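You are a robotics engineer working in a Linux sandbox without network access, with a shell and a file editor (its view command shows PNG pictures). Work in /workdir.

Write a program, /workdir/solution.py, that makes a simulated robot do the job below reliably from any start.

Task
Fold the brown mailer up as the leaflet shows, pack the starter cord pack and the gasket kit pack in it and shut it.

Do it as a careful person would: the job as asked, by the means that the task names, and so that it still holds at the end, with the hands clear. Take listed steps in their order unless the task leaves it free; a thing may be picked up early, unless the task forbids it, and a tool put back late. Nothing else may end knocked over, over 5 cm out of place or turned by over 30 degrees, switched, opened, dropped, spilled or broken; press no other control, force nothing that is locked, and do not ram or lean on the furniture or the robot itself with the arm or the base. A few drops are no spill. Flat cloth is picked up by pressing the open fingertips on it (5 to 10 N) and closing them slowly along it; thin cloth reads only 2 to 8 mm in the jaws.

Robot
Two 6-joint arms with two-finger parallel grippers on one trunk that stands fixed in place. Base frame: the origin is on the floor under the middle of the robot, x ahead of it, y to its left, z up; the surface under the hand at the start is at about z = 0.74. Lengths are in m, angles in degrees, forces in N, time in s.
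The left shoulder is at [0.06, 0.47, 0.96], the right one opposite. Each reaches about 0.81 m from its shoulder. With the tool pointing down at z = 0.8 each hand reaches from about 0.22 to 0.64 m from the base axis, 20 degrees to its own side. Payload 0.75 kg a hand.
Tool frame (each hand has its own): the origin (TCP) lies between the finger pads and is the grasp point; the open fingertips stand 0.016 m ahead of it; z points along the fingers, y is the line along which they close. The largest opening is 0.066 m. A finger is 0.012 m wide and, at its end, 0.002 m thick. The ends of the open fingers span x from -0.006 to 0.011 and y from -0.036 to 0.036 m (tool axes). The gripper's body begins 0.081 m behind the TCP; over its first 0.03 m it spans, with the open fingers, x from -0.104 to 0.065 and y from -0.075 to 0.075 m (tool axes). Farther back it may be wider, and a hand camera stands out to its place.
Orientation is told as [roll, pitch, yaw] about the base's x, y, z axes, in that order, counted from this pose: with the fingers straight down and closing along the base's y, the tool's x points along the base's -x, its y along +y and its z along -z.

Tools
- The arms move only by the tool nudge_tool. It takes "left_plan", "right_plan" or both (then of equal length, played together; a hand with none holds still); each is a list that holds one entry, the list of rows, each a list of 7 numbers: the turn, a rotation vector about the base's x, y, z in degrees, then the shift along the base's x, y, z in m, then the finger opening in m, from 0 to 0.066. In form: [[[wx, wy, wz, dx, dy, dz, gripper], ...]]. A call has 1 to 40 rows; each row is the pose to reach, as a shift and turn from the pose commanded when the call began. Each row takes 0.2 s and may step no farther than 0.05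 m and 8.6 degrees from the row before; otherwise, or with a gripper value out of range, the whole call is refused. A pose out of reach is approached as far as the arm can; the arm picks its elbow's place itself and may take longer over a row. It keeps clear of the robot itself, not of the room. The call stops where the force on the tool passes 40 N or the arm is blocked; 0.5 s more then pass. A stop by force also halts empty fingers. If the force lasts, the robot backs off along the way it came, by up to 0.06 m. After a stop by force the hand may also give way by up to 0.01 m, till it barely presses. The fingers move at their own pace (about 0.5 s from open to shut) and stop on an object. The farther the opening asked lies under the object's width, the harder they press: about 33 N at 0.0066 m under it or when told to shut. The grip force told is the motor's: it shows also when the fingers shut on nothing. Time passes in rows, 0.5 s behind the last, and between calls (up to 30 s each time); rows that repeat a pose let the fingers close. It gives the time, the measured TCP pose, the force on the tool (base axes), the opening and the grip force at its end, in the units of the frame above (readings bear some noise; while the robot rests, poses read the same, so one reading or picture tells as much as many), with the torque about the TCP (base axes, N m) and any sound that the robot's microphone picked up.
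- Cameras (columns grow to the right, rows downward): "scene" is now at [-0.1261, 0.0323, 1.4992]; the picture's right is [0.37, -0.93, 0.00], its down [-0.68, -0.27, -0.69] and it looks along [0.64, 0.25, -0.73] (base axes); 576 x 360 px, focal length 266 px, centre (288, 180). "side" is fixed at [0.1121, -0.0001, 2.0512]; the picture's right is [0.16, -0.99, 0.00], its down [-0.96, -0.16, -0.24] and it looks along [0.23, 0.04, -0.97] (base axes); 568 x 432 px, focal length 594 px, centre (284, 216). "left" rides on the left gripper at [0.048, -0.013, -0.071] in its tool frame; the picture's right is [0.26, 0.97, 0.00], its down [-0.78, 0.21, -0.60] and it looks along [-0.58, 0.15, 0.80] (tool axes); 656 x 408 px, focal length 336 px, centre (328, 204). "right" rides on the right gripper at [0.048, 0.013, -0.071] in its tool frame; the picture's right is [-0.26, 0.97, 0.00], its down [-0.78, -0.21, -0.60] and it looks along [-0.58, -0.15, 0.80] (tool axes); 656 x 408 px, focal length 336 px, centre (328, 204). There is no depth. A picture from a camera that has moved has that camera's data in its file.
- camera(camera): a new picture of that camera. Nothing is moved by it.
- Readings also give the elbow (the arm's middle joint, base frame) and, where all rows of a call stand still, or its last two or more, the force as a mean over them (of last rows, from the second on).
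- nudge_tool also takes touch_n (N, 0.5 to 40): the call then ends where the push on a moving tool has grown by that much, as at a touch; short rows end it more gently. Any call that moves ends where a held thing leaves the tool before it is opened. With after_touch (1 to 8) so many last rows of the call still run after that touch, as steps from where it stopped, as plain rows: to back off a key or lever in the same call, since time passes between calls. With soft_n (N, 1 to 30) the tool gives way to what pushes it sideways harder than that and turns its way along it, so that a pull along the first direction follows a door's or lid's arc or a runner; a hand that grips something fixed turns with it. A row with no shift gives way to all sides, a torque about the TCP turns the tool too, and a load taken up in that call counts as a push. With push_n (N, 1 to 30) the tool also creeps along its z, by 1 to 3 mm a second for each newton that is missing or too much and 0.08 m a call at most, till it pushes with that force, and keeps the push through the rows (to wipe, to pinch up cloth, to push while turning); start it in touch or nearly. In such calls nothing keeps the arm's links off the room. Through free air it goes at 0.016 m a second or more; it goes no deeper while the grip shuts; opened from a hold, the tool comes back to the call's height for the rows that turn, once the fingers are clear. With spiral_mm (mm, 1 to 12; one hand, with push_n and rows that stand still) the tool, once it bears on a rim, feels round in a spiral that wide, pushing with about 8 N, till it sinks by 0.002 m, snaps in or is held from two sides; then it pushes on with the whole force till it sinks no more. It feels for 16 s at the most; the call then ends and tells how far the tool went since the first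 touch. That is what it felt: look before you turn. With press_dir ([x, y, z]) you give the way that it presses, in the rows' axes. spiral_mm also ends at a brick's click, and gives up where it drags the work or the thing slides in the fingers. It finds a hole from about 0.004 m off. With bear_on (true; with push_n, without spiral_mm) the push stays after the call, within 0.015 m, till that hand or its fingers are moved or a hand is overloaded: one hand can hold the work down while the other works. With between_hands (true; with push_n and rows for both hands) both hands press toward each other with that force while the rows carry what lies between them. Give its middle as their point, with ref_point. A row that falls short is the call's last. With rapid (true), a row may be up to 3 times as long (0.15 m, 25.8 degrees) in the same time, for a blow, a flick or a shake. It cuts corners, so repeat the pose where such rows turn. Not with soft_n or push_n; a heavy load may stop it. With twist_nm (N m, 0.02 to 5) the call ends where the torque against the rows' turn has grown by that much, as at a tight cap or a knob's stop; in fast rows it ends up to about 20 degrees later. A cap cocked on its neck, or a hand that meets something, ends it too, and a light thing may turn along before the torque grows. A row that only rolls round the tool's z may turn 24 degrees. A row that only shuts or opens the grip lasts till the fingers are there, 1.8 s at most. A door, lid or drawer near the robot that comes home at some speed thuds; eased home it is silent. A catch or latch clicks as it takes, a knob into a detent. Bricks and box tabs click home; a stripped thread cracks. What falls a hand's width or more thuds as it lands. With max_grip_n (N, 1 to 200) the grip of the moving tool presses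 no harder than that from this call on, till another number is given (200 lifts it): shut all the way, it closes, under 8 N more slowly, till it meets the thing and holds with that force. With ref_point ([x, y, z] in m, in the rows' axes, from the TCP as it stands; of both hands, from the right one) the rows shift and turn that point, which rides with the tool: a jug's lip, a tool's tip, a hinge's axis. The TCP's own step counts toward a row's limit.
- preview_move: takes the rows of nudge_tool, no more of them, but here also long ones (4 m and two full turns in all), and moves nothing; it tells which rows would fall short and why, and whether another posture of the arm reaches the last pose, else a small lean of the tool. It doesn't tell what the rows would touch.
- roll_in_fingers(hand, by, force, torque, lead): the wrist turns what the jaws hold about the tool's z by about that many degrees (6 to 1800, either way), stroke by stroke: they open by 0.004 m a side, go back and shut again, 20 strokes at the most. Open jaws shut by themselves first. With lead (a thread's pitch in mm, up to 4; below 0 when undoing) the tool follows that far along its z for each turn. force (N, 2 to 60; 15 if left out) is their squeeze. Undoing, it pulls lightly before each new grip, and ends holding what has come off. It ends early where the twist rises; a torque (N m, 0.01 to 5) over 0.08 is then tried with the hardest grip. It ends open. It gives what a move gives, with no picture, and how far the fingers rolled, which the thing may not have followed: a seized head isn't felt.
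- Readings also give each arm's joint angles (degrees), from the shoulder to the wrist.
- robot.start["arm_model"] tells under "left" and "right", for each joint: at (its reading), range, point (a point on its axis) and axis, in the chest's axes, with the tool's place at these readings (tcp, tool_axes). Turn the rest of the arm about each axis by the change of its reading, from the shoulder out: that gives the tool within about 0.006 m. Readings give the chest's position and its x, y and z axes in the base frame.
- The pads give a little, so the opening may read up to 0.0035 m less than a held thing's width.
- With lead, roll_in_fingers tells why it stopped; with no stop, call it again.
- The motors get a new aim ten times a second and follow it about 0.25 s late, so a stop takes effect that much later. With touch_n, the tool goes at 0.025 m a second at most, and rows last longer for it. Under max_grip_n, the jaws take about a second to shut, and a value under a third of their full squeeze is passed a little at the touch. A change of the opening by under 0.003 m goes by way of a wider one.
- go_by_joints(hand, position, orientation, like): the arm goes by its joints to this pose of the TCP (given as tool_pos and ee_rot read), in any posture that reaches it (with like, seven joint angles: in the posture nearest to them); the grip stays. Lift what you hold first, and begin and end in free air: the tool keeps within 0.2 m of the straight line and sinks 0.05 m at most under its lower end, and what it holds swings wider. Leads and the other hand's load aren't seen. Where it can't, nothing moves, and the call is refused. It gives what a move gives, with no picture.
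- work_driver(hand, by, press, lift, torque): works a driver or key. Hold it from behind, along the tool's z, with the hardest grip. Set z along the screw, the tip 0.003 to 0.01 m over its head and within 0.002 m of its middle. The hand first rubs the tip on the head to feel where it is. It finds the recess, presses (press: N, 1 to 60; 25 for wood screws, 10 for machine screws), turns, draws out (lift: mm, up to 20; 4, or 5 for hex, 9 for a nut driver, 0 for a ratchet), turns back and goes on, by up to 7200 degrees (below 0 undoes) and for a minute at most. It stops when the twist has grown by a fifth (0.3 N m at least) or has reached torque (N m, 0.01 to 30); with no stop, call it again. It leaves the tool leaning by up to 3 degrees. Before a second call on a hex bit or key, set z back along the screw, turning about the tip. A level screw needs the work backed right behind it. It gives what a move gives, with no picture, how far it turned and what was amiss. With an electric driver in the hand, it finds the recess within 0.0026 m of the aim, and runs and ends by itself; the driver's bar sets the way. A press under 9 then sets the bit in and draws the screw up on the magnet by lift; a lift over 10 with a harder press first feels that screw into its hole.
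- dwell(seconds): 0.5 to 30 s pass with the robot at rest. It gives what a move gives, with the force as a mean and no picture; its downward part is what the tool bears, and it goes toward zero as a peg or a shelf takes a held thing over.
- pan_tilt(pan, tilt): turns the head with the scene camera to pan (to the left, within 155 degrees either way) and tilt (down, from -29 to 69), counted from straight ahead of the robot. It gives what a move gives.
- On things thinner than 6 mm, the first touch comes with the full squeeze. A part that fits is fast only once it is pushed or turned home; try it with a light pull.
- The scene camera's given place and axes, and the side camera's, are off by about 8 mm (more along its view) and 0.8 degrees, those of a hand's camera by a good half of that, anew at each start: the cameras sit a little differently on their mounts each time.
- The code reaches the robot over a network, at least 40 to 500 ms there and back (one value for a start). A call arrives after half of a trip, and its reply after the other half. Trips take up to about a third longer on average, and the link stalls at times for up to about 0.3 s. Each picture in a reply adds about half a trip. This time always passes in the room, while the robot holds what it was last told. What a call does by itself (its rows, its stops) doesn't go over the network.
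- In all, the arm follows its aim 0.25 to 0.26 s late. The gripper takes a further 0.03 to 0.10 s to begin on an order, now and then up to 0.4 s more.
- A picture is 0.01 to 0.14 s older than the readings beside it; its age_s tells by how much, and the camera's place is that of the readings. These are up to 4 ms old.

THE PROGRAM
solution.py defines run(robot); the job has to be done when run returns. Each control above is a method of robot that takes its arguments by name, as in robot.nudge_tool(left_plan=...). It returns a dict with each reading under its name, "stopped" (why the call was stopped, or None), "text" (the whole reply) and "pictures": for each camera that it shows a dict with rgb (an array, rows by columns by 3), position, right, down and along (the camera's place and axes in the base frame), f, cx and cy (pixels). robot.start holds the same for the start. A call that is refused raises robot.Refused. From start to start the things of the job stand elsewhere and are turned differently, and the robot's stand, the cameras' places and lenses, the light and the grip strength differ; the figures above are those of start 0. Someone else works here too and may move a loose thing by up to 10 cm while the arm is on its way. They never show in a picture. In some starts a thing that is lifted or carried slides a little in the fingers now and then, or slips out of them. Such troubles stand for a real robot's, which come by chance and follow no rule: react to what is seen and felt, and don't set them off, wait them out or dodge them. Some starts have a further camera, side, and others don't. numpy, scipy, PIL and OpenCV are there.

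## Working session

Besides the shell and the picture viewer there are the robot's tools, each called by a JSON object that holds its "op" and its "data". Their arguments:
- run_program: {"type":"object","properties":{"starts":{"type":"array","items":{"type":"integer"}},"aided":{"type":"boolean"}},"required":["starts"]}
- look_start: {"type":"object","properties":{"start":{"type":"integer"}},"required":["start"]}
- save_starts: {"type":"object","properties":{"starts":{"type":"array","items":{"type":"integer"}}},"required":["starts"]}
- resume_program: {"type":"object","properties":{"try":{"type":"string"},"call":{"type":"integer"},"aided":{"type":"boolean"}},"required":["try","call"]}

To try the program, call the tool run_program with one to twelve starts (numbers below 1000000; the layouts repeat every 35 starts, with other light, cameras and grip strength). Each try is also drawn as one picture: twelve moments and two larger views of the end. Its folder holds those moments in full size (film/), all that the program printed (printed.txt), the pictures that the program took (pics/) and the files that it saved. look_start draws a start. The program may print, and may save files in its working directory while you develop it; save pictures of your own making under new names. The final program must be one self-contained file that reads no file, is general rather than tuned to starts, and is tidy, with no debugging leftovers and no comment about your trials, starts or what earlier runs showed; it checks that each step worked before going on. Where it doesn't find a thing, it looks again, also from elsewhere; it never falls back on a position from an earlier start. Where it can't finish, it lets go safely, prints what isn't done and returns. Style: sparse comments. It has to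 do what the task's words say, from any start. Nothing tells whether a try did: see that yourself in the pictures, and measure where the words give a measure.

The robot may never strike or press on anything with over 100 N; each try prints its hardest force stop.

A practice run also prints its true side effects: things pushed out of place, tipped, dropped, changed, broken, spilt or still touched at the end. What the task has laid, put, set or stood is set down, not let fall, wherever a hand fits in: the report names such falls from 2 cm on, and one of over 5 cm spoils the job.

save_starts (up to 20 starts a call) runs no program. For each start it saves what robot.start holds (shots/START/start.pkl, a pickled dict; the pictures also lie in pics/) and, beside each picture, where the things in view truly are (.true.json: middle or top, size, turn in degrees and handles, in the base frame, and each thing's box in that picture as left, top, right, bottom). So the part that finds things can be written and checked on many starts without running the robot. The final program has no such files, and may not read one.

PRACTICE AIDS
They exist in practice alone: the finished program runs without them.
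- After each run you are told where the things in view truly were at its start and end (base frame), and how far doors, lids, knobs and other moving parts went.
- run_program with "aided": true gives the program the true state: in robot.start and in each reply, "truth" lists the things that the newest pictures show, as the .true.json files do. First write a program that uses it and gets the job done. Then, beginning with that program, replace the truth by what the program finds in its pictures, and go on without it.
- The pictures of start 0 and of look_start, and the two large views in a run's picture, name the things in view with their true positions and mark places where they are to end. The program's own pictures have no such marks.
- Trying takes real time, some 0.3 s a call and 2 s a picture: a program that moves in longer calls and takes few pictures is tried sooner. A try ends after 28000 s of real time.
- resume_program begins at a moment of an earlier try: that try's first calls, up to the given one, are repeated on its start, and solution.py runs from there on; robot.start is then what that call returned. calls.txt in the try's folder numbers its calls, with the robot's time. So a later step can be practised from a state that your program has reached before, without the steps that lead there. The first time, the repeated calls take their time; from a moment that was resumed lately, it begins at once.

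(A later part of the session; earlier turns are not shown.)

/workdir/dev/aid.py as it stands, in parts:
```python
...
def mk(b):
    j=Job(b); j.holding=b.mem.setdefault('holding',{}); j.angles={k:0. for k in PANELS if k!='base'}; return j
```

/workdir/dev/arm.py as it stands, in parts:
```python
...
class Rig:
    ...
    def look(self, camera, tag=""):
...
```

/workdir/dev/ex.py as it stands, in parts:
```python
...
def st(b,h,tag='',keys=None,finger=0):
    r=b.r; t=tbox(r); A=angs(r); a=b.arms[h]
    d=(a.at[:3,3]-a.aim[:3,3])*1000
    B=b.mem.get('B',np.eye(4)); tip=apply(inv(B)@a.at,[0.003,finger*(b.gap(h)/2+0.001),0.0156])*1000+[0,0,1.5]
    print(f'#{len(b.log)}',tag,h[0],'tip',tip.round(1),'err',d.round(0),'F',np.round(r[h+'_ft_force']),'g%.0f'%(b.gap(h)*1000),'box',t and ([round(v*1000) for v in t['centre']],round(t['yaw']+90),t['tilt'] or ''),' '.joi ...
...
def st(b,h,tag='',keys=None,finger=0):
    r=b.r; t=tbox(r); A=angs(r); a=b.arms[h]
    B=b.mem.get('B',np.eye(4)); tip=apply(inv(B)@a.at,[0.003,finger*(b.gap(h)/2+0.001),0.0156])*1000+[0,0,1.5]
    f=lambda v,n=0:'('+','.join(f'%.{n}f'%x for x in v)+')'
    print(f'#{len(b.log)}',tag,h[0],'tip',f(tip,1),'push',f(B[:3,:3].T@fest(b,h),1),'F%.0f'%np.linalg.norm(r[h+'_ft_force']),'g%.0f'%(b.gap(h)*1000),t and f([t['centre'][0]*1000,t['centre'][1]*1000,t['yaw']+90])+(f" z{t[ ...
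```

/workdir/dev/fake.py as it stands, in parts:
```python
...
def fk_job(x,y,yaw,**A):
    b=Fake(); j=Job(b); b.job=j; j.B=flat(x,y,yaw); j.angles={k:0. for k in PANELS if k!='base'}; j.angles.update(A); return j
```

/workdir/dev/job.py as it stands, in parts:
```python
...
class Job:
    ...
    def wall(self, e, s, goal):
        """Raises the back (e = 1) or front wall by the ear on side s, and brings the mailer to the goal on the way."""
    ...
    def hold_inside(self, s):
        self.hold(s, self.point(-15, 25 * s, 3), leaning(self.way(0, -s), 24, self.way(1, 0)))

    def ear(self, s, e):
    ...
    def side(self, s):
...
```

```bash
cd /workdir/dev; cat job.py aid.py ex.py e14.py e16.py
```

```text
UP = np.array([0, 0, 1.0])
NAME = {1: "left", -1: "right"}
SIDE = {1: "L", -1: "R"}
REST = np.array([38, 0, 108, 0, 62])


def cos(a):
    return np.cos(np.radians(a))


def sin(a):
    return np.sin(np.radians(a))


def leaning(way, tilt, camera):
    """Fingers tilted along this way and closing in that plane, with the hand's camera to the given side."""
    d = unit([way[0], way[1], 0])
    R = tool(d * sin(tilt) - UP * cos(tilt), -d * cos(tilt) - UP * sin(tilt))
    return R if R[:, 0] @ camera > 0 else R @ rot("z", 180)


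def tip_at(p, R, gap=0.0, finger=0):
    return pose(np.asarray(p) - R @ [0.0033, finger * (gap / 2 + 0.001), 0.0156], R)


def back_off(T, d):
    return shift(T, -d * T[:3, 2])


class Job:
    def __init__(self, rig):
        self.rig, self.arms = rig, rig.arms
        self.B, self.angles, self.holding, self.ceiling = None, {}, {}, 0.06

    def point(self, x, y, z):
        return apply(self.B, np.array([x, y, z - 1.5]) / 1000)

    def way(self, x, y):
        return self.B[:3, :3] @ unit([x, y, 0])

    def on(self, panel, x, y, z=0, B=None, **angles):
        return apply((self.B if B is None else B) @ fold({**self.angles, **angles})[panel], np.array([x, y, z]) / 1000)

    def go(self, s, poses, grip=None, **options):
        h = NAME[s]
        if self.rig.move(**{h: poses}, grip=None if grip is None else {h: grip}, **options):
            raise Failed(f"the {h} hand was stopped")

    def fly(self, s, T, grip=None, over=None):
        """Goes to T by way of a height at which the fingers clear the mailer."""
        over = TABLE + (self.ceiling if over is None else over)
        above = lambda T: shift(T, max(0, over - T[2, 3]) * UP)
        arm = self.arms[NAME[s]]
        way = [above(arm.aim)] * int(arm.aim[2, 3] < over - 0.005)
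        rolls = arm.q[5], arm.joints_for(T)[5]
        if over > TABLE + 0.1 and abs(rolls[0] - rolls[1]) > 100:
            way += [arm.true(np.r_[REST, roll]) for roll in rolls]
        self.go(s, way + [above(T)] + [T] * int(T[2, 3] < over), grip, by_joints=True, step=0.045, turn=8)

    def tip(self, s, finger=0):
        return apply(self.arms[NAME[s]].at, [0.0033, finger * (self.rig.gap(NAME[s]) / 2 + 0.001), 0.0156])

    def rest(self, s):
        self.fly(s, self.arms[NAME[s]].true(np.r_[REST, self.arms[NAME[s]].q[5]]))

    def hold(self, s, p, R, against=(0, 0, 0), force=14):
        T = tip_at(p, R)
        self.fly(s, shift(T, 0.04 * UP), 0)
        self.go(s, shift(T, 0.01 * UP), step=0.015)
        self.go(s, [T] + [self.arms[NAME[s]].pressing(T, k * np.asarray(against) - force * UP) for k in (0, 1)], step=0.005)
        self.holding[s] = T

    def let_go(self, s):
        T = self.holding.pop(s)
        self.go(s, [shift(T, 0.006 * UP), shift(T, 0.08 * UP)], step=0.02)

    def lift(self, s, edge, d, length, camera, to=55, push=5, carry=0.5, tilt=8):
        """Raises a flat flap: a fingertip pushes on its edge and carries it up by friction."""
        arm, R = self.arms[NAME[s]], leaning(d, tilt, camera)
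        f = -np.sign(R[:, 1] @ d)
        T = lambda p, push=0, down=0: arm.pressing(tip_at(p, R, OPEN, f), push * d - down * UP)
        edge = np.r_[edge[:2], TABLE + 0.0003]
        out = edge - 0.008 * d
        if apart(arm.aim, T(out))[0] > 0.04:
            self.fly(s, T(out + 0.05 * UP), OPEN)
        self.go(s, T(out + 0.008 * UP), step=0.015)
        self.go(s, [T(out), T(out, 0, 3), T(edge, 3, 3.5), T(edge, 6, 4)], step=0.004)
        self.st(s, "pushed", f)
        p = self.tip(s, f)
        arc = lambda t: T(p + length * ((1 - cos(t)) * d + sin(t) * UP), push * cos(t) + carry * sin(t), push * sin(t) - carry * cos(t))
        self.go(s, [T(p, push, 1)] + [arc(t) for t in np.arange(0, to + 1, 4)], step=0.004)
        self.st(s, "lifted", f)
        return R, f

    def leave(self, s, d):
        T = self.arms[NAME[s]].at
        self.go(s, [shift(T, 0.02 * UP - 0.015 * d), shift(T, 0.03 * UP - 0.04 * d)], step=0.015)

    def drag(self, goal):
        start = place(self.B)

        def T(s, f, z, force=0):
            R = rot("z", f[2] - (start[2] + goal[2]) / 2) @ leaning([0.5, -s], 18, [-1, 0, 0])
            return self.arms[NAME[s]].pressing(tip_at(apply(flat(*f), np.array([10, 85 * s, z - 1.5]) / 1000), R), -force * UP)

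        both = lambda steps: {NAME[s]: [T(s, *x) for x in steps] for s in NAME}
        self.rig.move(**both([(start, 60)]), by_joints=True, step=0.045, grip={h: 0 for h in HANDS})
        self.rig.move(**both([(start, 15)]))
        self.rig.move(**both([(start, 3), (start, 3, 5)]), step=0.005)
        end = goal + [0, 0, 5 * np.sign(goal[2] - start[2])]
        self.rig.move(**both([(start + (end - start) * t, 3, 5) for t in np.linspace(0, 1, 7)[1:]]), step=0.01, turn=5)
        self.rig.move(**both([(end, 3), (end, 60)]))

    def wall(self, e, s, goal):
        """Raises the back (e = 1) or front wall by the ear on side s, and brings the mailer to the goal on the way."""
        wall = "back" if e > 0 else "front"
        ear = wall[0] + "ear" + SIDE[s]

        def handle(B, t):
            R = tool([-e * sin(38), -s * cos(38), 0], [0, 0, e * s])
            bend = np.interp(t, [0, 30, 60, 90, 120, 150], [50, 38, 22, 0, -18, -27])
            return B @ fold({wall: t, ear: bend})[ear] @ pose(np.array([96 * e, 129 * s, 0]) / 1000, R)

        self.hold(-s, self.point(35 * e, -35 * s, 3), leaning(self.way(0.3 * e, s), 25, self.way(-1, 0)))
        self.observe()
        self.lift(s, self.point(82 * e, 141.5 * s, 0), self.way(0, -s), 0.0515, self.way(-1, 0))
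        self.leave(s, self.way(0, -s))
        self.observe()
        H = handle(self.B, 0)
        under = lambda y, z: tip_at(self.point(88 * e, y * s, z), H[:3, :3], OPEN, -e * s)
        self.fly(s, under(170, 50))
        self.go(s, [under(155, 7), under(132, 6), shift(H, e * s * H[:3, 1] * 0.031)], step=0.01)
        self.go(s, [H], [0], step=0.006, hold=3)
        self.st(s, "gripped")
        if self.rig.gap(NAME[s]) < 0.001:
            raise Failed("no ear")
        self.let_go(-s)
        self.rest(-s)
        start = place(self.B)
        at = lambda t: flat(*(start + (goal - start) * np.clip((t - 20) / 120, 0, 1)))
        for a, b in ((0, 90), (90, 135), (135, 152)):
            self.go(s, [handle(at(t), t) for t in np.linspace(a, b, 10)[1:]], step=0.01, turn=6)
            self.st(s, f"{wall}{b}")
        self.go(s, [handle(at(180), t) for t in np.linspace(152, 108, 6)[1:]], step=0.01, turn=6)
        self.st(s, "return")
        H = handle(at(180), 108)
        self.go(s, H, 0.04, hold=2)
        self.go(s, back_off(H, 0.06))
        self.st(s, "off")
        self.B, self.angles[wall], self.ceiling = at(180), 75, 0.11
        self.rest(s)

    def hold_flap(self, s):
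        self.hold(s, self.point(0, 118 * s, 3), leaning(self.way(0, -s), 35, self.way(1, 0)))

    def hold_inside(self, s):
        self.hold(s, self.point(-15, 25 * s, 3), leaning(self.way(0, -s), 24, self.way(1, 0)))

    def ear(self, s, e):
        name = ("bear" if e > 0 else "fear") + SIDE[s]
        heading = [-16, -5, 8, 18, 25, 28] if e > 0 else [3, 3, 3, 0, -5, -10]

        def T(t):
            a = np.interp(t, [-10, 30, 60, 90, 120, 145], heading)
            return tip_at(self.on(name, 70 * e, 134 * s, -5, **{name: t}), leaning(self.way(sin(a), -s * cos(a)), 45, self.way(1, 0)))

        t0 = self.angles[name] - 22
        self.fly(s, shift(T(t0), 0.05 * self.way(0, s) + 0.05 * UP), 0)
        self.go(s, [shift(T(t0), 0.025 * self.way(0, s)), T(t0)], step=0.015)
        for a, b in ((t0, 90), (90, 148)):
            self.go(s, [T(t) for t in np.linspace(a, b, 10)[1:]], step=0.008)
            self.st(s, f"{name}{b}")
        self.go(s, [T(t) for t in np.linspace(148, 55, 8)[1:]], step=0.012)
        self.go(s, shift(T(55), 0.05 * self.way(0, s) + 0.04 * UP))
        self.st(s, "off")

    def side(self, s):
        S, d, camera = SIDE[s], self.way(0, -s), self.way(1, 0)
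        self.lift(s, self.point(0, 223.4 * s, 0), d, 0.064, camera)
        self.leave(s, d)
        self.observe()

        def T(outer, roll, tilt, gap=None):
            R = leaning(d, tilt, camera)
            edge = self.on("inner" + S, -12, 223.4 * s, -3.5, **{"outer" + S: outer, "top" + S: roll / 2, "inner" + S: roll / 2})
            lean = max(outer + roll, 89)
            p = edge + 0.012 * (cos(lean) * d - sin(lean) * UP)
            if gap is None:
                gap = min(OPEN, ((p - self.point(0, 94.7 * s, 0)) @ d - 0.001) / cos(tilt))
            return tip_at(p, R, gap, np.sign(R[:, 1] @ d)), gap

        r0 = self.angles["top" + S] + self.angles["inner" + S] + self.angles["outer" + S]
        first = T(0, r0, 24, 0)[0]
        self.go(s, [shift(first, -0.02 * d + 0.03 * UP), shift(first, -0.02 * d)], 0, step=0.015)
        for steps in ([(0, r0, 24, 0), (5, 27, 24, 0), (16, 29, 24, 0), (30, 32, 24, 0)], [(45, 35, 24, 0.03), (60, 38, 24, OPEN)],
                      [(75, 40, 24, OPEN), (90, 45, 24, OPEN)], [(90, 62, 24, OPEN), (90, 80, 24), (90, 100, 22)], [(90, 115, 17), (90, 130, 12)], [(90, 143, 8), (90, 155, 5)], [(90, 168, 2), (90, 176, 0)]):
            poses, gaps = zip(*[T(*x) for x in steps])
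            self.go(s, poses, gaps, step=0.007)
            self.st(s, f"side{steps[-1][:2]}", -s)
        self.go(s, poses[-1], 0, hold=4)
        self.st(s, "pinched", -s)
        self.rig.look(NAME[s])
        self.go(s, poses[-1], 0.03, hold=2)
        self.go(s, shift(poses[-1], 0.09 * UP))
        self.st(s, "off", -s)


def place(B):
    return np.r_[B[:2, 3], np.degrees(np.arctan2(B[1, 0], B[0, 0]))]

def _observe(j):
    b=j.rig
    j.B=b.mem['B']=truthB(b); j.angles.update(b.mem.setdefault('A',{})); j.angles.update(angs(b.r)); b.mem['A']=dict(j.angles)
Job.observe=_observe
def _st(j,s,tag='',f=0):
    j.rig.mem['A']={**j.rig.mem.get('A',{}),**angs(j.rig.r)}
    st(j.rig,NAME[s],tag,finger=f)
Job.st=_st
def mk(b):
    j=Job(b); j.holding=b.mem.setdefault('holding',{}); j.angles={k:0. for k in PANELS if k!='base'}; return j

import builtins
_out = open('out.txt', 'w')
def print(*a, **k):
    builtins.print(*a, **k, file=_out, flush=True)
SHORT = {'front wall':'front','back wall':'back','lid':'lid','tuck flap':'tuck'}
for _s,_S in (('left','L'),('right','R')):
    SHORT.update({_s+' front ear':'fear'+_S,_s+' back ear':'bear'+_S,_s+' outer wall':'outer'+_S,_s+' wall top':'top'+_S,_s+' inner wall':'inner'+_S,_s+' lid wing':'wing'+_S})
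def angs(r):
    return {SHORT.get(t['name'][13:],t['name']):t['now'] for t in r.get('truth') or [] if 'now' in t}
def tbox(r):
    t=[t for t in r.get('truth') or [] if t['name']=='brown mailer']
    return t[0] if t else None
def boxT(r):
    t=tbox(r); return pose([*t['centre'][:2],0.7415],rot('z',t['yaw']+90))
def st(b,h,tag='',keys=None,finger=0):
    r=b.r; t=tbox(r); A=angs(r); a=b.arms[h]
    d=(a.at[:3,3]-a.aim[:3,3])*1000
    B=b.mem.get('B',np.eye(4)); tip=apply(inv(B)@a.at,[0.003,finger*(b.gap(h)/2+0.001),0.0156])*1000+[0,0,1.5]
    print(f'#{len(b.log)}',tag,h[0],'tip',tip.round(1),'err',d.round(0),'F',np.round(r[h+'_ft_force']),'g%.0f'%(b.gap(h)*1000),'box',t and ([round(v*1000) for v in t['centre']],round(t['yaw']+90),t['tilt'] or ''),' '.join(f'{k}={v:.0f}' for k,v in sorted(A.items()) if abs(v)>0.7 and (keys is None or k in keys)), r.get('sound') or '')
def at_tip(p,R,gap=0.0,finger=0):
    return pose(np.asarray(p)-R@[0.0033,finger*(gap/2+0.001),0.0156],R)
def lean(direction,tilt,spin=0):
    d=unit([direction[0],direction[1],0]); t=np.radians(tilt)
    z=d*np.sin(t)+np.array([0,0,-np.cos(t)])
    return tool(z,-d*np.cos(t)-np.array([0,0,np.sin(t)]))@rot('z',spin)
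def mm(*v): return np.array(v,float)/1000
def loadcal(b,n):
    c,blank,b0=pickle.load(open(f'/workdir/dev/cal_{n}.pkl','rb'))
    for h in HANDS:
        a=b.arms[h]; a.errors,a.mount=c[h]; a.aim=a.at
    b.mem['B']=flat(*blank)
np.set_printoptions(suppress=True,linewidth=200)
def run(robot):
    b = Rig(robot)
    try: go(b,robot)
    finally: b.save()
def truthB(b):
    return b.mem['C']@boxT(b.r)
def loadcal(b,n):
    c,blank,b0=pickle.load(open(f'/workdir/dev/cal_{n}.pkl','rb'))
    for h in HANDS:
        a=b.arms[h]; a.errors,a.mount=c[h]; a.aim=a.at
    b.mem['B']=flat(*blank); b.mem['C']=flat(*blank)@inv(flat(*b0))
def xyyaw(B): return np.r_[B[:2,3],np.degrees(np.arctan2(B[1,0],B[0,0]))]
cs=lambda a:np.cos(np.radians(a)); sn=lambda a:np.sin(np.radians(a))
def park(h): return pose([0.30,0.30*SIGN[h],0.93],DOWN)
def fest(b,h):
    a=b.arms[h]; J=jacobian(h,a.q)[:3]; C=J@np.diag(1/SPRING)@J.T
    return np.linalg.solve(C,a.aim[:3,3]-a.at[:3,3])
def st(b,h,tag='',keys=None,finger=0):
    r=b.r; t=tbox(r); A=angs(r); a=b.arms[h]
    B=b.mem.get('B',np.eye(4)); tip=apply(inv(B)@a.at,[0.003,finger*(b.gap(h)/2+0.001),0.0156])*1000+[0,0,1.5]
    f=lambda v,n=0:'('+','.join(f'%.{n}f'%x for x in v)+')'
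    print(f'#{len(b.log)}',tag,h[0],'tip',f(tip,1),'push',f(B[:3,:3].T@fest(b,h),1),'F%.0f'%np.linalg.norm(r[h+'_ft_force']),'g%.0f'%(b.gap(h)*1000),t and f([t['centre'][0]*1000,t['centre'][1]*1000,t['yaw']+90])+(f" z{t['centre'][2]*1000:.0f} t{t['tilt']}" if t['tilt'] else ''),' '.join(f'{k}={v:.0f}' for k,v in sorted(A.items()) if abs(v)>0.7 and (keys is None or k in keys)), r.get('sound') or '')
def go(b,robot):
    loadcal(b,4); j=mk(b)
    b.head(0,55); b.look('side'); j.observe()
    for s in NAME: b.jump(NAME[s],park(NAME[s]))
    j.drag(np.array([0.33,0.02,35])); j.observe(); j.st(1,'dragged')
    j.front_wall(1); j.observe()
    j.back_wall(1,np.array([0.38,0,0.])); b.look('side'); j.observe()
    j.hold_flap(-1); j.observe()
    j.ear(1,1); j.observe(); j.ear(1,-1); j.observe()
    j.side(1)
def go(b,robot):
    j=mk(b); j.observe()
    j.front_wall(1); j.observe()
    if j.angles['front']<60: return
    j.back_wall(1,np.array([0.38,0,0.])); b.look('side'); j.observe()
    j.hold_inside(-1); j.observe()
    j.ear(1,1); j.observe(); j.ear(1,-1); j.observe()
    j.side(1)
```

```bash
cd /workdir/dev; cat fake.py geo.py lib.py t25.py; cat see.py
```

```text
from lib import *
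exec(open('job.py').read())
from scipy.spatial import cKDTree
class Fake:
    def __init__(s):
        s.arms={h:Arm(h) for h in HANDS}; s.mem={}; s.r={}; s.job=None; s.box=False; s.skip=()
        for h in HANDS: s.jump(h,park(h))
        s.reset()
    def reset(s): s.w={}; s.lo={}; s.hi={}; s.bad=0
    def jump(s,h,T): a=s.arms[h]; a.aim=a.cmd=T; a.q=a.joints_for(T)
    def gap(s,h): return max(s.arms[h].grip,0.002)
    def look(s,*a): pass
    def move(s,step=0.03,turn=7,hold=0,grip=None,by_joints=False,**o):
        ways={h:o[h] for h in HANDS if h in o}; ways={h:[w] if isinstance(w,np.ndarray) else list(w) for h,w in ways.items()}
        for k in range(len(next(iter(ways.values())))):
            A={h:s.arms[h].aim for h in ways}
            n=max(1,int(max(max(apart(A[h],w[k])[0]/0.03,apart(A[h],w[k])[1]/20) for h,w in ways.items())))
            if by_joints: n=max(n,*(int(np.abs(s.arms[h].joints_for(A[h])-s.arms[h].joints_for(w[k])).max()/20) for h,w in ways.items()))
            for t in (np.arange(n)+1)/n:
                for h,w in ways.items():
                    a=s.arms[h]; qa,qb=a.joints_for(A[h]),a.joints_for(w[k])
                    T=a.true(qa+(qb-qa)*t) if by_joints and qa is not None and qb is not None else between(A[h],w[k],t)
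                    g=(grip or {}).get(h,a.grip); a.grip=g if np.isscalar(g) else g[k]
                    a.aim=T; q=a.joints_for(T)
                    if q is None: s.bad+=1; continue
                    a.q=q; s.lo[h]=np.minimum(s.lo.get(h,q),q); s.hi[h]=np.maximum(s.hi.get(h,q),q)
                for h in ways:
                    a=s.arms[h]; o2=s.arms['left' if h=='right' else 'right']
                    c=clear(a.aim,a.grip,s.job.B if s.box else None,s.job.angles,other=(o2.aim,o2.grip),skip=s.skip)
                    for (g,kk),v in c.items():
                        if kk!='table' or g[0]!='f': s.w[h[0]+':'+g,kk]=min(v,s.w.get((h[0]+':'+g,kk),1))
    def report(s,tag):
        print(tag,'UNREACH'*bool(s.bad),' '.join(f"{h[0]}:q3>{s.lo[h][2]:.0f} q4 {s.lo[h][3]:.0f}..{s.hi[h][3]:.0f} q5 {s.lo[h][4]:.0f}..{s.hi[h][4]:.0f} q6 {s.lo[h][5]:.0f}..{s.hi[h][5]:.0f}" for h in s.lo),'|',worst(s.w,0.025,5)); s.reset()
Job.observe=lambda j:None
Job.st=lambda j,s,tag='',f=0:j.rig.report(tag)
def fk_job(x,y,yaw,**A):
    b=Fake(); j=Job(b); b.job=j; j.B=flat(x,y,yaw); j.angles={k:0. for k in PANELS if k!='base'}; j.angles.update(A); return j
# dev only: clearance of gripper against the box
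from scipy.spatial import ConvexHull
def surf(V,d=0.003):
    V=np.array(V,float); out=[]
    for t in ConvexHull(V).simplices:
        a,b,c=V[t]; n=int(max(np.linalg.norm(b-a),np.linalg.norm(c-a),np.linalg.norm(c-b))/d)+1
        i,j=np.meshgrid(np.arange(n+1),np.arange(n+1)); k=i+j<=n
        out.append(a+np.outer(i[k]/n,b-a)+np.outer(j[k]/n,c-a))
    P=np.vstack(out); _,u=np.unique(np.round(P/d*1.2),axis=0,return_index=True)
    return np.vstack([P[u],V])
def cub(x,y,z): return [(a/1000,b/1000,c/1000) for a in x for b in y for c in z]
_F=np.array([(8.2,0,15.6),(8.2,2.4,15.6),(-1.5,0,15.6),(-1.5,2.4,15.6),(26,4,-40),(16.5,19.6,-25),(22,24,-40),(-21.5,4,-40),(-12,19.6,-25),(-16,24,-40),(31,6,-62),(31,25,-62),(-26,6,-62),(-26,25,-62)])/1000
FPTS=surf(_F,0.002)
PARTS={'body':surf(cub((-28,28),(-78,78),(-109,-71)),.005),'d405':surf(cub((-106,-56),(-22,22),(-128,-82))+cub((-30,-25),(-22,22),(-135,-105)),.005),
       'cam':surf(cub((28,65),(-25,25),(-100,-65)),.005),'wrist':surf([(0.034*np.cos(a),0.034*np.sin(a),z) for a in np.arange(8)*np.pi/4 for z in (-.109,-.23)],.008)}
def gripper(gap):
    return dict(PARTS,**{'f+':FPTS+[0,gap/2,0],'f-':(FPTS+[0,gap/2,0])*[1,-1,1]})
_H={k:ConvexHull(p[3][:,:2]).equations for k,p in PANELS.items()}
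def panel_dist(k,Y):
    s=(Y[:,:2]@_H[k][:,:2].T+_H[k][:,2]).max(1); z=np.abs(Y[:,2])-0.0015
    return np.where((s<0)&(z<0),np.maximum(s,z),np.hypot(np.maximum(s,0),np.maximum(z,0)))
def clear(T,gap,B=None,ang=None,other=None,skip=()):
    out={}; G={k:apply(T,v) for k,v in gripper(gap).items()}
    for g,X in G.items():
        out[g,'table']=X[:,2].min()-TABLE
        out[g,'plate']=np.hypot(np.maximum(X[:,0]-0.17,0),np.maximum(abs(X[:,2]-0.823)-0.012,0)).min()
        if B is not None:
            for k,F in fold(ang).items():
                if k not in skip: out[g,k]=panel_dist(k,apply(inv(B@F),X)).min()
    if other is not None:
        from scipy.spatial import cKDTree
        O=cKDTree(apply(other[0],np.vstack(list(gripper(other[1]).values()))))
        for g,X in G.items(): out[g,'other']=O.query(X[::3])[0].min()
    return out
def worst(c,lim=0.008,n=6):
    return ' '.join(f'{g}/{k}:{v*1000:.0f}' for (g,k),v in sorted(c.items(),key=lambda e:e[1])[:n] if v<lim)
def qs(h,T):
    q=ik(h,T); return 'UNREACH' if q is None else str(q.round(0).astype(int).tolist())
import sys,os
os.chdir('/workdir/dev')
for _f in ('kin.py','model.py','see.py','arm.py','geo.py'): exec(open(_f).read())
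exec(open('ex.py').read().replace("open('out.txt', 'w')","sys.stdout"))
from fake import *
j=fk_job(.33,.02,35); j.wall(-1,-1,np.array([.33,.02,35])); j.rig.box=True; j.rig.skip=('base','back','lid','tuck','bearL','wingL','wingR','bearR');j.wall(1,1,np.array([.38,0,0.]))
print()
j=fk_job(.33,.02,35); j.wall(1,1,np.array([.38,0,-35])); j.rig.box=True; j.rig.skip=('base','front','fearL','fearR');j.wall(-1,1,np.array([.38,0,0.]))
from scipy.ndimage import map_coordinates
from scipy.optimize import least_squares

TABLE = 0.74
MID = TABLE + THICK / 2
MOUNT = {h: pose([0.048, -0.0128 * s, -0.0712 - 0.0008 * s], Rot.from_matrix(
    [[0.256 * s, -0.7757, -0.5769], [0.9667, 0.2054 * s, 0.1527 * s], [0, -0.5968, 0.8024]]).as_matrix()) for h, s in SIGN.items()}
FINGER = np.array([[16.5, 19.6, -25], [8.2, 2.4, 15.6], [8.2, 0, 15.6], [-1.5, 0, 15.6], [-21.5, 5.5, -40]]) / 1000
RIM_X, RIM_N, RIM_K = rim_points()
RIM_X[:, 2] = THICK / 2


def flat(x, y, yaw):
    return pose([x, y, MID], rot("z", yaw))


def untwist(T):
    return np.r_[Rot.from_matrix(T[:3, :3]).as_rotvec(), T[:3, 3]]


class View:
    def __init__(self, pic):
        self.f, self.c = pic["f"], np.array([pic["cx"], pic["cy"]]) - 0.5
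        self.told = pose(pic["position"], Rot.from_matrix(np.column_stack([pic["right"], pic["down"], pic["along"]])).as_matrix())
        self.rgb = cv2.GaussianBlur(np.asarray(pic["rgb"], np.float32), (0, 0), 0.7)
        self.grey = self.rgb.mean(2)
        self.tan = self.rgb[..., 0] - self.rgb[..., 2]
        self.hidden = np.zeros(self.grey.shape, np.uint8)

    def project(self, Y):
        return Y[..., :2] / np.maximum(Y[..., 2:], 1e-3) * self.f + self.c

    def rays(self, uv):
        return np.column_stack([(uv - self.c) / self.f, np.ones(len(uv))])

    def clear(self, uv, margin=4):
        H, W = self.grey.shape
        ok = (uv[:, 0] > margin) & (uv[:, 0] < W - margin) & (uv[:, 1] > margin) & (uv[:, 1] < H - margin)
        ok[ok] = self.hidden[uv[ok, 1].astype(int), uv[ok, 0].astype(int)] == 0
        return ok

    def edges(self, image, Y, along, reach):
        """Where the image falls most steeply across the projected edges: points, normals, heights."""
        uv = self.project(Y)
        d = self.project(Y + 1e-4 * along) - uv
        n = np.column_stack([-d[:, 1], d[:, 0]]) / (np.linalg.norm(d, axis=1)[:, None] + 1e-12)
        s = np.arange(-reach - 2, reach + 2.01, 0.5)
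        Q = uv[:, None] + s[None, :, None] * n[:, None]
        profile = map_coordinates(image, [Q[..., 1], Q[..., 0]], order=1, mode="nearest")
        fall, s = profile[:, :-4] - profile[:, 4:], s[2:-2]
        i, j = np.arange(len(Y)), (fall * np.exp(-0.5 * (s / reach) ** 2)).argmax(1).clip(2, len(s) - 3)
        w = np.stack([np.maximum(fall[i, j + k] - 0.5 * fall[i, j], 0) for k in range(-2, 3)], 1) + 1e-9
        return uv + (s[j] + 0.5 * (w @ np.arange(-2, 3)) / w.sum(1))[:, None] * n, n, fall[i, j]

    def settle(self, M, X, found, n, scale, prior, start=None):
        """The pose M (camera from thing) that lays the points X on the found edges."""
        for _ in range(4):
            Y = apply(M, X)
            r = ((found - self.project(Y)) * n).sum(1)
            g = np.column_stack([n, -(n * Y[:, :2]).sum(1) / Y[:, 2]]) * self.f / Y[:, 2:]
            J = np.hstack([np.cross(Y, g), g])
            w = 1 / (1 + (r / scale) ** 2)
            info = J.T @ (J * w[:, None])
            pull = 0 if start is None else prior * untwist(start @ inv(M))
            M = twist(np.linalg.solve(info + np.diag(prior), J.T @ (w * r) + pull)) @ M
        return M, r, info


def finger_edges(gap):
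    X, D = [], []
    for s in (1, -1):
        V = (FINGER + [0, gap / 2, 0]) * [1, s, 1]
        for a, b, n in ((0, 1, 24), (2, 3, 8), (3, 4, 24)):
            X.append(V[a] + ((np.arange(n) + 0.5) / n)[:, None] * (V[b] - V[a]))
            D.append(np.tile(s * unit(V[b] - V[a]), (n, 1)))
    return np.vstack(X), np.vstack(D)


def find_mount(hand, views, gap):
    """The hand camera's true place in the tool frame, from the outline of the open fingers."""
    X, D = finger_edges(gap)
    v, dark = views[0], -np.mean([v.grey for v in views], 0)
    start, best = inv(MOUNT[hand]), (-1, None)
    for dx, dy, dz in [(0, 0, 0)] + [0.007 * s * e for e in np.eye(3) for s in (1, -1)]:
        M = pose([dx, dy, dz], np.eye(3)) @ start
        for reach in (40, 25, 12, 6, 3):
            found, n, height = v.edges(dark, apply(M, X), D @ M[:3, :3].T, reach)
            ok = (height > 12) & (found[:, 0] > 4) & (found[:, 0] < dark.shape[1] - 4) & (found[:, 1] < dark.shape[0] - 4)
            M, r, _ = v.settle(M, X[ok], found[ok], n[ok], 0.25 * reach, np.array([2e4] * 3 + [3e4] * 3), start)
        if (np.abs(r) < 1).sum() > best[0]:
            best = ((np.abs(r) < 1).sum(), M)
    return inv(best[1]), best[0] / len(X)


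def finger_hull(gap, s):
    pts = [(8.2, 0, 16), (8.2, 2.4, 16), (-1.5, 0, 16), (-1.5, 2.4, 16), (26, 5, -40), (19, 21, -30), (22, 24, -40),
           (-21.5, 5, -40), (-16, 24, -40), (31, 6, -52), (31, 25, -52), (-26, 6, -52), (-26, 25, -52)]
    return (np.array(pts) / 1000 + [0, gap / 2, 0]) * [1, s, 1]


def hide_fingers(view, mount, gap):
    for s in (1, -1):
        uv = view.project(apply(inv(mount), finger_hull(gap, s)))
        cv2.fillConvexPoly(view.hidden, cv2.convexHull(np.clip(uv, -2e4, 2e4).astype(np.int32)), 1)
    view.hidden = cv2.dilate(view.hidden, np.ones((9, 9), np.uint8))


def fit_flat(view, M, reaches=(12, 6, 4, 3)):
    """Refines M (camera from flat blank) on the blank's rim; gives M, its information and the share of the rim that fits."""
    along, floor = np.cross([0, 0, 1], RIM_N), 0.18 * np.percentile(view.tan, 97)
    for reach in reaches:
        Y = apply(M, RIM_X)
        seen = (Y[:, 2] > 0.03) & view.clear(view.project(Y))
        if seen.sum() < 20:
            return M, np.zeros((6, 6)), 0.0, 0
        found, n, height = view.edges(view.tan, Y[seen], along[seen] @ M[:3, :3].T, reach)
        ok = (height > floor) & view.clear(found)
        M, r, info = view.settle(M, RIM_X[seen][ok], found[ok], n[ok], 0.2 * reach, np.array([1e3] * 3 + [1e4] * 3))
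    good = int((np.abs(r) < 1.5).sum())
    return M, info, good / seen.sum(), good
```

```bash
cd /workdir; ls start0 start0/pics; ls shots | head -50; cat runs/032_start4/out.txt
```

```text
start0:
pics

start0/pics:
000_left.json
000_left.png
000_right.json
000_right.png
000_scene.json
000_scene.png
000_side.json
000_side.png
0
1
10
11
12
13
14
15
16
17
18
19
2
20
21
22
23
24
25
26
27
28
29
3
30
31
32
33
34
4
5
6
7
8
9
resumed 29 9 15.5 15.7
#15 pushed r tip (-119.5,-53.2,-0.5) push (6.4,0.2,-3.9) F26 g66 (326,20,34)  
#16 lifted r tip (-87.3,-55.9,50.2) push (0.5,0.3,-0.4) F13 g66 (327,20,35) front=2 
#17 front70 r tip (-79.7,-52.0,46.9) push (-0.0,-0.3,1.1) F14 g66 (327,20,35) front=2 
#18 front100 r tip (-49.6,-52.3,52.2) push (-0.3,-0.0,0.1) F9 g52 (327,20,35) front=2 
#19 front135 r tip (-22.2,-52.6,39.9) push (0.5,0.4,-0.8) F13 g30 (327,20,35) front=2 
#20 front150 r tip (-14.4,-52.3,30.1) push (1.4,0.7,-1.7) F14 g30 (327,20,35) front=2 
#21 front162 r tip (-8.7,-52.8,19.6) push (0.2,0.3,-0.2) F14 g30 (327,20,35) front=2 
#22 front75 r tip (-74.5,-52.9,47.8) push (-0.4,0.0,1.9) F15 g66 (327,20,35) front=2 
#23 off r tip (-86.9,-51.1,96.7) push (0.8,-0.7,2.3) F11 g66 (327,20,35) front=2 
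#30 pushed l tip (82.3,139.9,0.1) push (-0.4,-4.6,-3.3) F21 g66 (325,18,35) front=3 
#31 lifted l tip (82.6,118.7,41.9) push (-0.3,-3.3,-3.5) F18 g66 (326,16,34) bearL=52 front=3 
#35 gripped l tip (90.3,104.1,21.0) push (-0.3,1.9,0.6) F6 g2 (326,16,34) bearL=49 front=3 
#38 back90 l tip (110.2,64.4,36.2) push (1.1,-0.2,-1.5) F13 g2 (348,9,11) back=88 bearL=3 front=3 
#39 back135 l tip (128.7,35.5,32.4) push (0.3,-1.9,-1.9) F5 g2 (369,7,-3) back=133 bearL=-19 front=3 
#40 back152 l tip (126.2,33.1,31.4) push (0.6,-4.0,-4.9) F10 g2 (369,5,-4) z742 t1 back=143 bearL=-22 front=3 
#41 return l tip (145.8,24.5,36.4) push (-0.6,0.4,-1.3) F10 g2 (366,10,-9) z755 t6 back=101 bearL=1 fearL=1 front=4 outerL=2 topL=3 
#43 off l tip (167.8,64.3,68.8) push (0.1,4.9,3.5) F12 g40 (364,12,-6) back=75 bearL=4 fearL=1 front=4 topL=1 
#51 bearL90 l tip (17.5,98.3,24.2) push (1.5,-2.8,-0.5) F13 g0 (364,11,-6) back=74 bearL=83 bearR=-2 fearL=1 topL=1 
#52 bearL148 l tip (32.9,57.0,22.3) push (4.3,-4.6,-4.0) F12 g0 (364,11,-6) back=70 bearL=141 bearR=-2 fearL=1 topL=1 
#54 off l tip (26.4,169.7,61.6) push (0.6,-0.2,1.1) F12 g0 (364,11,-6) bearL=72 bearR=-2 fearL=1 topL=1 
STOP stopped in row 5 (left hand): the force on the tool passed its limit at 52 N (the readings are from after the stop); the commanded pose is now the measured one
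```

View /workdir/start0/pics/000_scene.png

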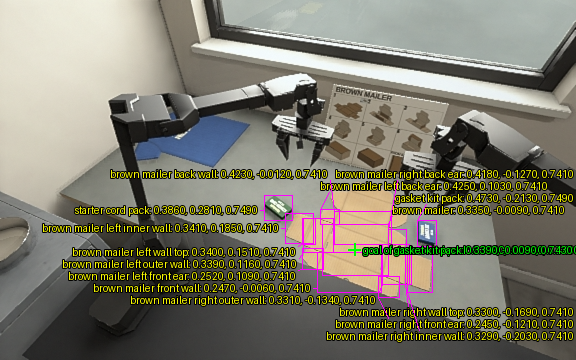

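```bash
cd /workdir/dev; cat > e16.py <<'E'
def go(b,robot):
    j=mk(b); j.observe()
    j.wall(-1,-1,np.array([0.33,0.02,35.])); j.observe()
    if j.angles['front']<60: return
    j.wall(1,1,np.array([0.38,0,0.])); b.look('side'); j.observe(); j.st(1,'walls')
    j.hold_inside(-1); j.observe()
    j.ear(1,1); j.observe(); j.ear(1,-1); j.observe()
    j.side(1)
E
sed -i 's/leaning(self.way(0.3 \* e, s), 25, self.way(-1, 0))/leaning(self.way(0.3, s), 25, self.way(-1, 0))/' job.py
cat > t25.py <<'E'
from fake import *
j=fk_job(.33,.02,35); j.wall(-1,-1,np.array([.33,.02,35])); j.rig.box=True; j.rig.skip=('base','back','lid','tuck','bearL','wingL','wingR','bearR');j.wall(1,1,np.array([.38,0,0.]))
E
python3 t25.py; echo "29 9" > resume.txt; ./build.sh kin.py model.py see.py arm.py ex.py job.py aid.py e16.py
```

```text
pushed  l:q3>106 q4 -36..-3 q5 21..59 q6 47..152 r:q3>99 q4 1..12 q5 44..61 q6 5..31 | l:body/plate:0 l:cam/plate:14
lifted  r:q3>97 q4 11..12 q5 43..49 q6 8..12 | 
gripped  r:q3>98 q4 10..141 q5 37..53 q6 -114..11 | r:body/table:11 r:cam/table:24
front90  l:q3>105 q4 -35..-0 q5 22..62 q6 139..151 r:q3>95 q4 60..117 q5 35..65 q6 -88..46 | l:body/plate:0 r:d405/table:8 l:cam/plate:19 r:body/table:21
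front135  r:q3>76 q4 47..59 q5 66..78 q6 52..108 | r:d405/table:7 r:body/table:24
front152  r:q3>60 q4 44..46 q5 80..92 q6 110..129 | r:body/table:14
return  r:q3>69 q4 45..56 q5 67..84 q6 70..118 | r:d405/table:11 r:body/table:19
off  r:q3>89 q4 52..56 q5 67..74 q6 70..73 | r:d405/table:11
pushed  r:q3>68 q4 0..51 q5 49..76 q6 13..76 l:q3>109 q4 0..2 q5 29..58 q6 81..124 | r:f-/outerR:15 r:cam/front:15 l:f+/outerL:17 r:cam/fearR:19 l:f-/outerL:20
lifted  l:q3>104 q4 2..2 q5 31..40 q6 82..82 | l:f+/outerL:19
gripped  l:q3>107 q4 2..79 q5 40..57 q6 82..167 | l:body/table:11 l:cam/table:24
back90  r:q3>68 q4 0..29 q5 49..62 q6 13..19 l:q3>123 q4 86..126 q5 30..45 q6 26..147 | l:d405/table:8 l:body/table:21
back135  l:q3>117 q4 105..115 q5 31..38 q6 -24..21 | l:d405/table:7 l:body/table:24
back152  l:q3>117 q4 115..141 q5 31..32 q6 -62..-27 | l:body/table:14
return  l:q3>106 q4 87..124 q5 31..42 q6 -40..24 | l:d405/table:11 l:body/table:19
off  l:q3>106 q4 81..87 q5 42..45 q6 24..26 | l:d405/table:11
```

{"op": "resume_program", "data": {"try": "029_start4", "call": 9, "aided": true}}

```text
start 4: the program crashed; ended at 192 s after 63 calls; force stops 0; side effects: mailer is still touched; picture: runs/037_start4/film.png
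truly, at the start (base frame, m): brown mailer middle [0.304, -0.021, 0.741], turned -88.0 degrees; starter cord pack middle [0.364, 0.355, 0.749], turned -8.0 degrees; brown mailer inside top [0.308, -0.021, 0.743], turned -88.0 degrees; gasket kit pack middle [0.498, -0.245, 0.749], turned 27.0 degrees; brown mailer left back ear middle [0.386, 0.097, 0.741], turned to 0.0 degrees (shut 90.0, open 0.0); brown mailer left inner wall middle [0.296, 0.173, 0.741], turned to 0.0 degrees (shut 90.0, open 0.0); brown mailer left wall top middle [0.297, 0.139, 0.741], turned to 0.0 degrees (shut 90.0, open 0.0); brown mailer left outer wall middle [0.299, 0.104, 0.741], turned to -0.0 degrees (shut 90.0, open 0.0); brown mailer left lid wing middle [0.474, 0.091, 0.741], turned to 0.0 degrees (shut 90.0, open 0.0); brown mailer right outer wall middle [0.309, -0.146, 0.741], turned to -0.0 degrees (shut 90.0, open 0.0); brown mailer right front ear middle [0.222, -0.14, 0.741], turned to -0.0 degrees (shut 90.0, open 0.0); brown mailer left front ear middle [0.213, 0.09, 0.741], turned to -0.0 degrees (shut 90.0, open 0.0); brown mailer front wall middle [0.217, -0.025, 0.741], turned to 0.0 degrees (shut 90.0, open 0.0); brown mailer back wall middle [0.392, -0.017, 0.741], turned to -0.0 degrees (shut 90.0, open 0.0); brown mailer right wall top middle [0.311, -0.181, 0.741], turned to 0.0 degrees (shut 90.0, open 0.0); brown mailer right back ear middle [0.396, -0.132, 0.741], turned to 0.0 degrees (shut 90.0, open 0.0)
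truly, at the end (base frame, m): brown mailer middle [0.354, 0.011, 0.741], turned -99.0 degrees; starter cord pack middle [0.364, 0.355, 0.749], turned -8.0 degrees; brown mailer inside top [0.358, 0.01, 0.743], turned -99.0 degrees; gasket kit pack middle [0.498, -0.245, 0.749], turned 27.0 degrees; brown mailer front wall middle [0.288, 0.021, 0.771], turned to 72.1 degrees (shut 90.0, open 0.0); brown mailer left inner wall middle [0.384, 0.202, 0.749], turned to 4.9 degrees (shut 90.0, open 0.0); brown mailer right outer wall middle [0.335, -0.113, 0.742], turned to 0.3 degrees (shut 90.0, open 0.0); brown mailer right front ear middle [0.272, -0.093, 0.77], turned to 1.5 degrees (shut 90.0, open 0.0); brown mailer back wall middle [0.421, 0.0, 0.771], turned to 68.8 degrees (shut 90.0, open 0.0); brown mailer left wall top middle [0.378, 0.169, 0.742], turned to 6.9 degrees (shut 90.0, open 0.0); brown mailer right back ear middle [0.404, -0.113, 0.769], turned to -2.3 degrees (shut 90.0, open 0.0); brown mailer left outer wall middle [0.373, 0.134, 0.742], turned to 0.3 degrees (shut 90.0, open 0.0); brown mailer right wall top middle [0.329, -0.147, 0.742], turned to 0.4 degrees (shut 90.0, open 0.0); brown mailer left front ear middle [0.326, 0.114, 0.778], turned to 72.3 degrees (shut 90.0, open 0.0); brown mailer left back ear middle [0.413, 0.1, 0.778], turned to 73.5 degrees (shut 90.0, open 0.0); brown mailer lid middle [0.452, -0.005, 0.851], turned to 0.0 degrees (shut 90.0, open 0.0)
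truly, parts that move: brown mailer left back ear turns from 90 (shut) to 0 (open) degrees: 0 at the start, -23 to 144.2 on the way, 73.5 at the end; brown mailer left inner wall turns from 90 (shut) to 0 (open) degrees: 0 at the start, 0 to 19 on the way, 4.9 at the end; brown mailer left wall top turns from 90 (shut) to 0 (open) degrees: 0 at the start, 0 to 23.4 on the way, 6.9 at the end; brown mailer left outer wall turns from 90 (shut) to 0 (open) degrees: -0 at the start, -0 to 8.5 on the way, 0.3 at the end; brown mailer left lid wing turns from 90 (shut) to 0 (open) degrees: 0 at the start, 0 to 1 on the way, 0.9 at the end; brown mailer right outer wall turns from 90 (shut) to 0 (open) degrees: -0 at the start, -0 to 2.3 on the way, 0.3 at the end; brown mailer right front ear turns from 90 (shut) to 0 (open) degrees: -0 at the start, -23 to 49.4 on the way, 1.5 at the end; brown mailer left front ear turns from 90 (shut) to 0 (open) degrees: -0 at the start, -12 to 142.5 on the way, 72.3 at the end
Traceback (most recent call last):
  File "solution.py", line 533, in run
    try: go(b,robot)
         ~~^^^^^^^^^
  File "solution.py", line 782, in go
    j.side(1)
    ~~~~~~^^^
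  File "solution.py", line 748, in side
    self.go(s, [shift(first, -0.02 * d + 0.03 * UP), shift(first, -0.02 * d)], 0, step=0.015)
    ~~~~~~~^^^^^^^^^^^^^^^^^^^^^^^^^^^^^^^^^^^^^^^^^^^^^^^^^^^^^^^^^^^^^^^^^^^^^^^^^^^^^^^^^^
  File "solution.py", line 601, in go
    raise Failed(f"the {h} hand was stopped")
<run_path>.Failed: the left hand was stopped
```

```bash
cat $(ls -d /workdir/runs/* | tail -1)/out.txt
```

```text
resumed 29 9 15.5 15.7
#15 pushed r tip (-83.9,-139.6,0.1) push (0.8,5.1,-4.4) F19 g66 (327,21,34)  
#16 lifted r tip (-88.4,-114.1,36.1) push (-0.2,-0.3,1.9) F7 g66 (326,22,34) fearR=10 
#20 gripped r tip (-88.9,-104.1,21.8) push (0.8,-0.5,-1.1) F8 g2 (326,23,34) fearR=49 front=2 
#23 front90 r tip (-53.1,-116.0,35.5) push (0.2,0.2,-1.3) F12 g2 (340,23,29) z742 t1 back=1 bearL=1 fearL=-1 fearR=6 front=87 wingL=1 
#24 front135 r tip (-34.6,-115.1,33.6) push (0.0,0.5,-1.7) F14 g2 (340,26,30) z743 t1 back=1 bearL=1 fearL=-1 fearR=-19 front=131 wingL=1 
#25 front152 r tip (-26.1,-114.2,32.3) push (-0.5,0.8,-3.3) F20 g2 (341,28,31) z743 t2 back=2 bearL=1 fearL=-11 fearR=-23 front=143 wingL=1 
#26 return r tip (-45.6,-116.7,32.4) push (-0.5,-0.4,1.1) F15 g2 (348,26,25) z748 t3 bearL=1 bearR=2 fearR=-2 front=107 outerR=2 wingR=1 
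#28 off r tip (-42.9,-163.2,70.3) push (0.7,0.1,0.5) F7 g40 (351,26,26) bearL=1 bearR=1 fearR=2 front=78 wingR=1 
#35 pushed l tip (81.5,139.2,0.4) push (-0.0,-4.7,-3.2) F15 g66 (350,24,25) bearL=1 bearR=1 fearR=2 front=78 wingL=1 
#36 lifted l tip (80.6,118.5,38.7) push (-0.2,-2.0,-0.8) F13 g66 (351,23,25) bearL=51 bearR=1 fearR=2 front=78 wingL=1 
#40 gripped l tip (89.2,103.7,21.6) push (-0.1,1.8,0.1) F6 g2 (352,22,24) back=1 bearL=49 bearR=1 fearR=2 front=78 wingL=1 
#43 back90 l tip (93.0,79.9,35.1) push (0.2,-1.5,-1.7) F11 g2 (367,11,11) back=87 fearL=-2 fearR=2 front=77 wingL=1 wingR=1 
#44 back135 l tip (97.0,59.9,31.7) push (1.4,-4.5,-3.1) F9 g2 (373,5,0) back=134 bearL=-21 fearL=-2 front=76 wingL=1 wingR=1 
#45 back152 l tip (95.0,56.6,31.3) push (0.2,-2.3,-3.7) F9 g3 (374,3,-2) z743 t1 back=143 bearL=-23 fearL=-2 front=76 wingL=1 wingR=1 
#46 return l tip (109.4,54.1,32.8) push (0.5,-1.3,-0.2) F10 g2 (360,12,-10) z745 t2 back=107 bearL=-1 fearL=-2 front=76 outerL=2 wingL=1 wingR=1 
#48 off l tip (125.4,97.2,68.1) push (0.1,1.6,2.8) F12 g40 (356,14,-9) back=75 bearL=4 fearL=-2 front=76 wingL=1 wingR=1 
#50 walls l tip (-30.3,212.7,213.8) push (-0.1,0.5,1.2) F7 g40 (356,14,-9) bearL=4 bearR=-2 fearL=-2 fearR=2 wingL=1 wingR=1 
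#56 bearL90 l tip (17.7,96.7,24.6) push (-0.1,-0.6,0.9) F13 g0 (355,12,-9) back=74 bearL=84 bearR=-2 fearL=-1 fearR=2 front=76 wingL=1 
#57 bearL148 l tip (34.0,56.5,22.2) push (1.0,-1.6,-1.3) F12 g0 (355,12,-9) back=69 bearL=144 bearR=-2 fearL=-1 fearR=2 front=76 wingL=1 
#59 off l tip (27.5,170.5,64.1) push (1.5,-1.9,-1.7) F12 g0 (355,12,-9) back=69 bearL=74 bearR=-2 fearL=-1 fearR=2 front=76 wingL=1 
#62 fearL90 l tip (-17.6,96.0,23.3) push (-0.1,0.0,1.2) F11 g0 (354,12,-9) back=69 bearL=74 bearR=-2 fearL=83 fearR=2 front=76 wingL=1 
#63 fearL148 l tip (-32.2,57.0,21.2) push (0.2,-1.7,-0.9) F9 g0 (354,12,-9) back=69 bearL=74 bearR=-2 fearL=142 fearR=2 front=72 
#65 off l tip (-28.1,169.6,63.7) push (1.2,-1.7,-2.1) F12 g0 (354,12,-9) back=69 bearL=74 bearR=-2 fearL=72 fearR=2 front=72 
#69 pushed l tip (-1.0,221.9,0.6) push (-0.0,-5.2,-4.3) F15 g66 (354,11,-9) back=69 bearL=74 bearR=-2 fearL=72 fearR=2 front=72 
#70 lifted l tip (-3.4,196.2,49.1) push (0.4,-2.5,-1.7) F7 g66 (354,11,-9) back=69 bearL=74 bearR=-2 fearL=72 fearR=2 front=72 innerL=19 outerL=8 topL=23 wingL=1 
STOP left hand out of reach, approached as far as the arm can: row 3 (row 3: joint 6 at its end (1 is at the shoulder); short by 0.015 m and 4.0 degrees)
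```

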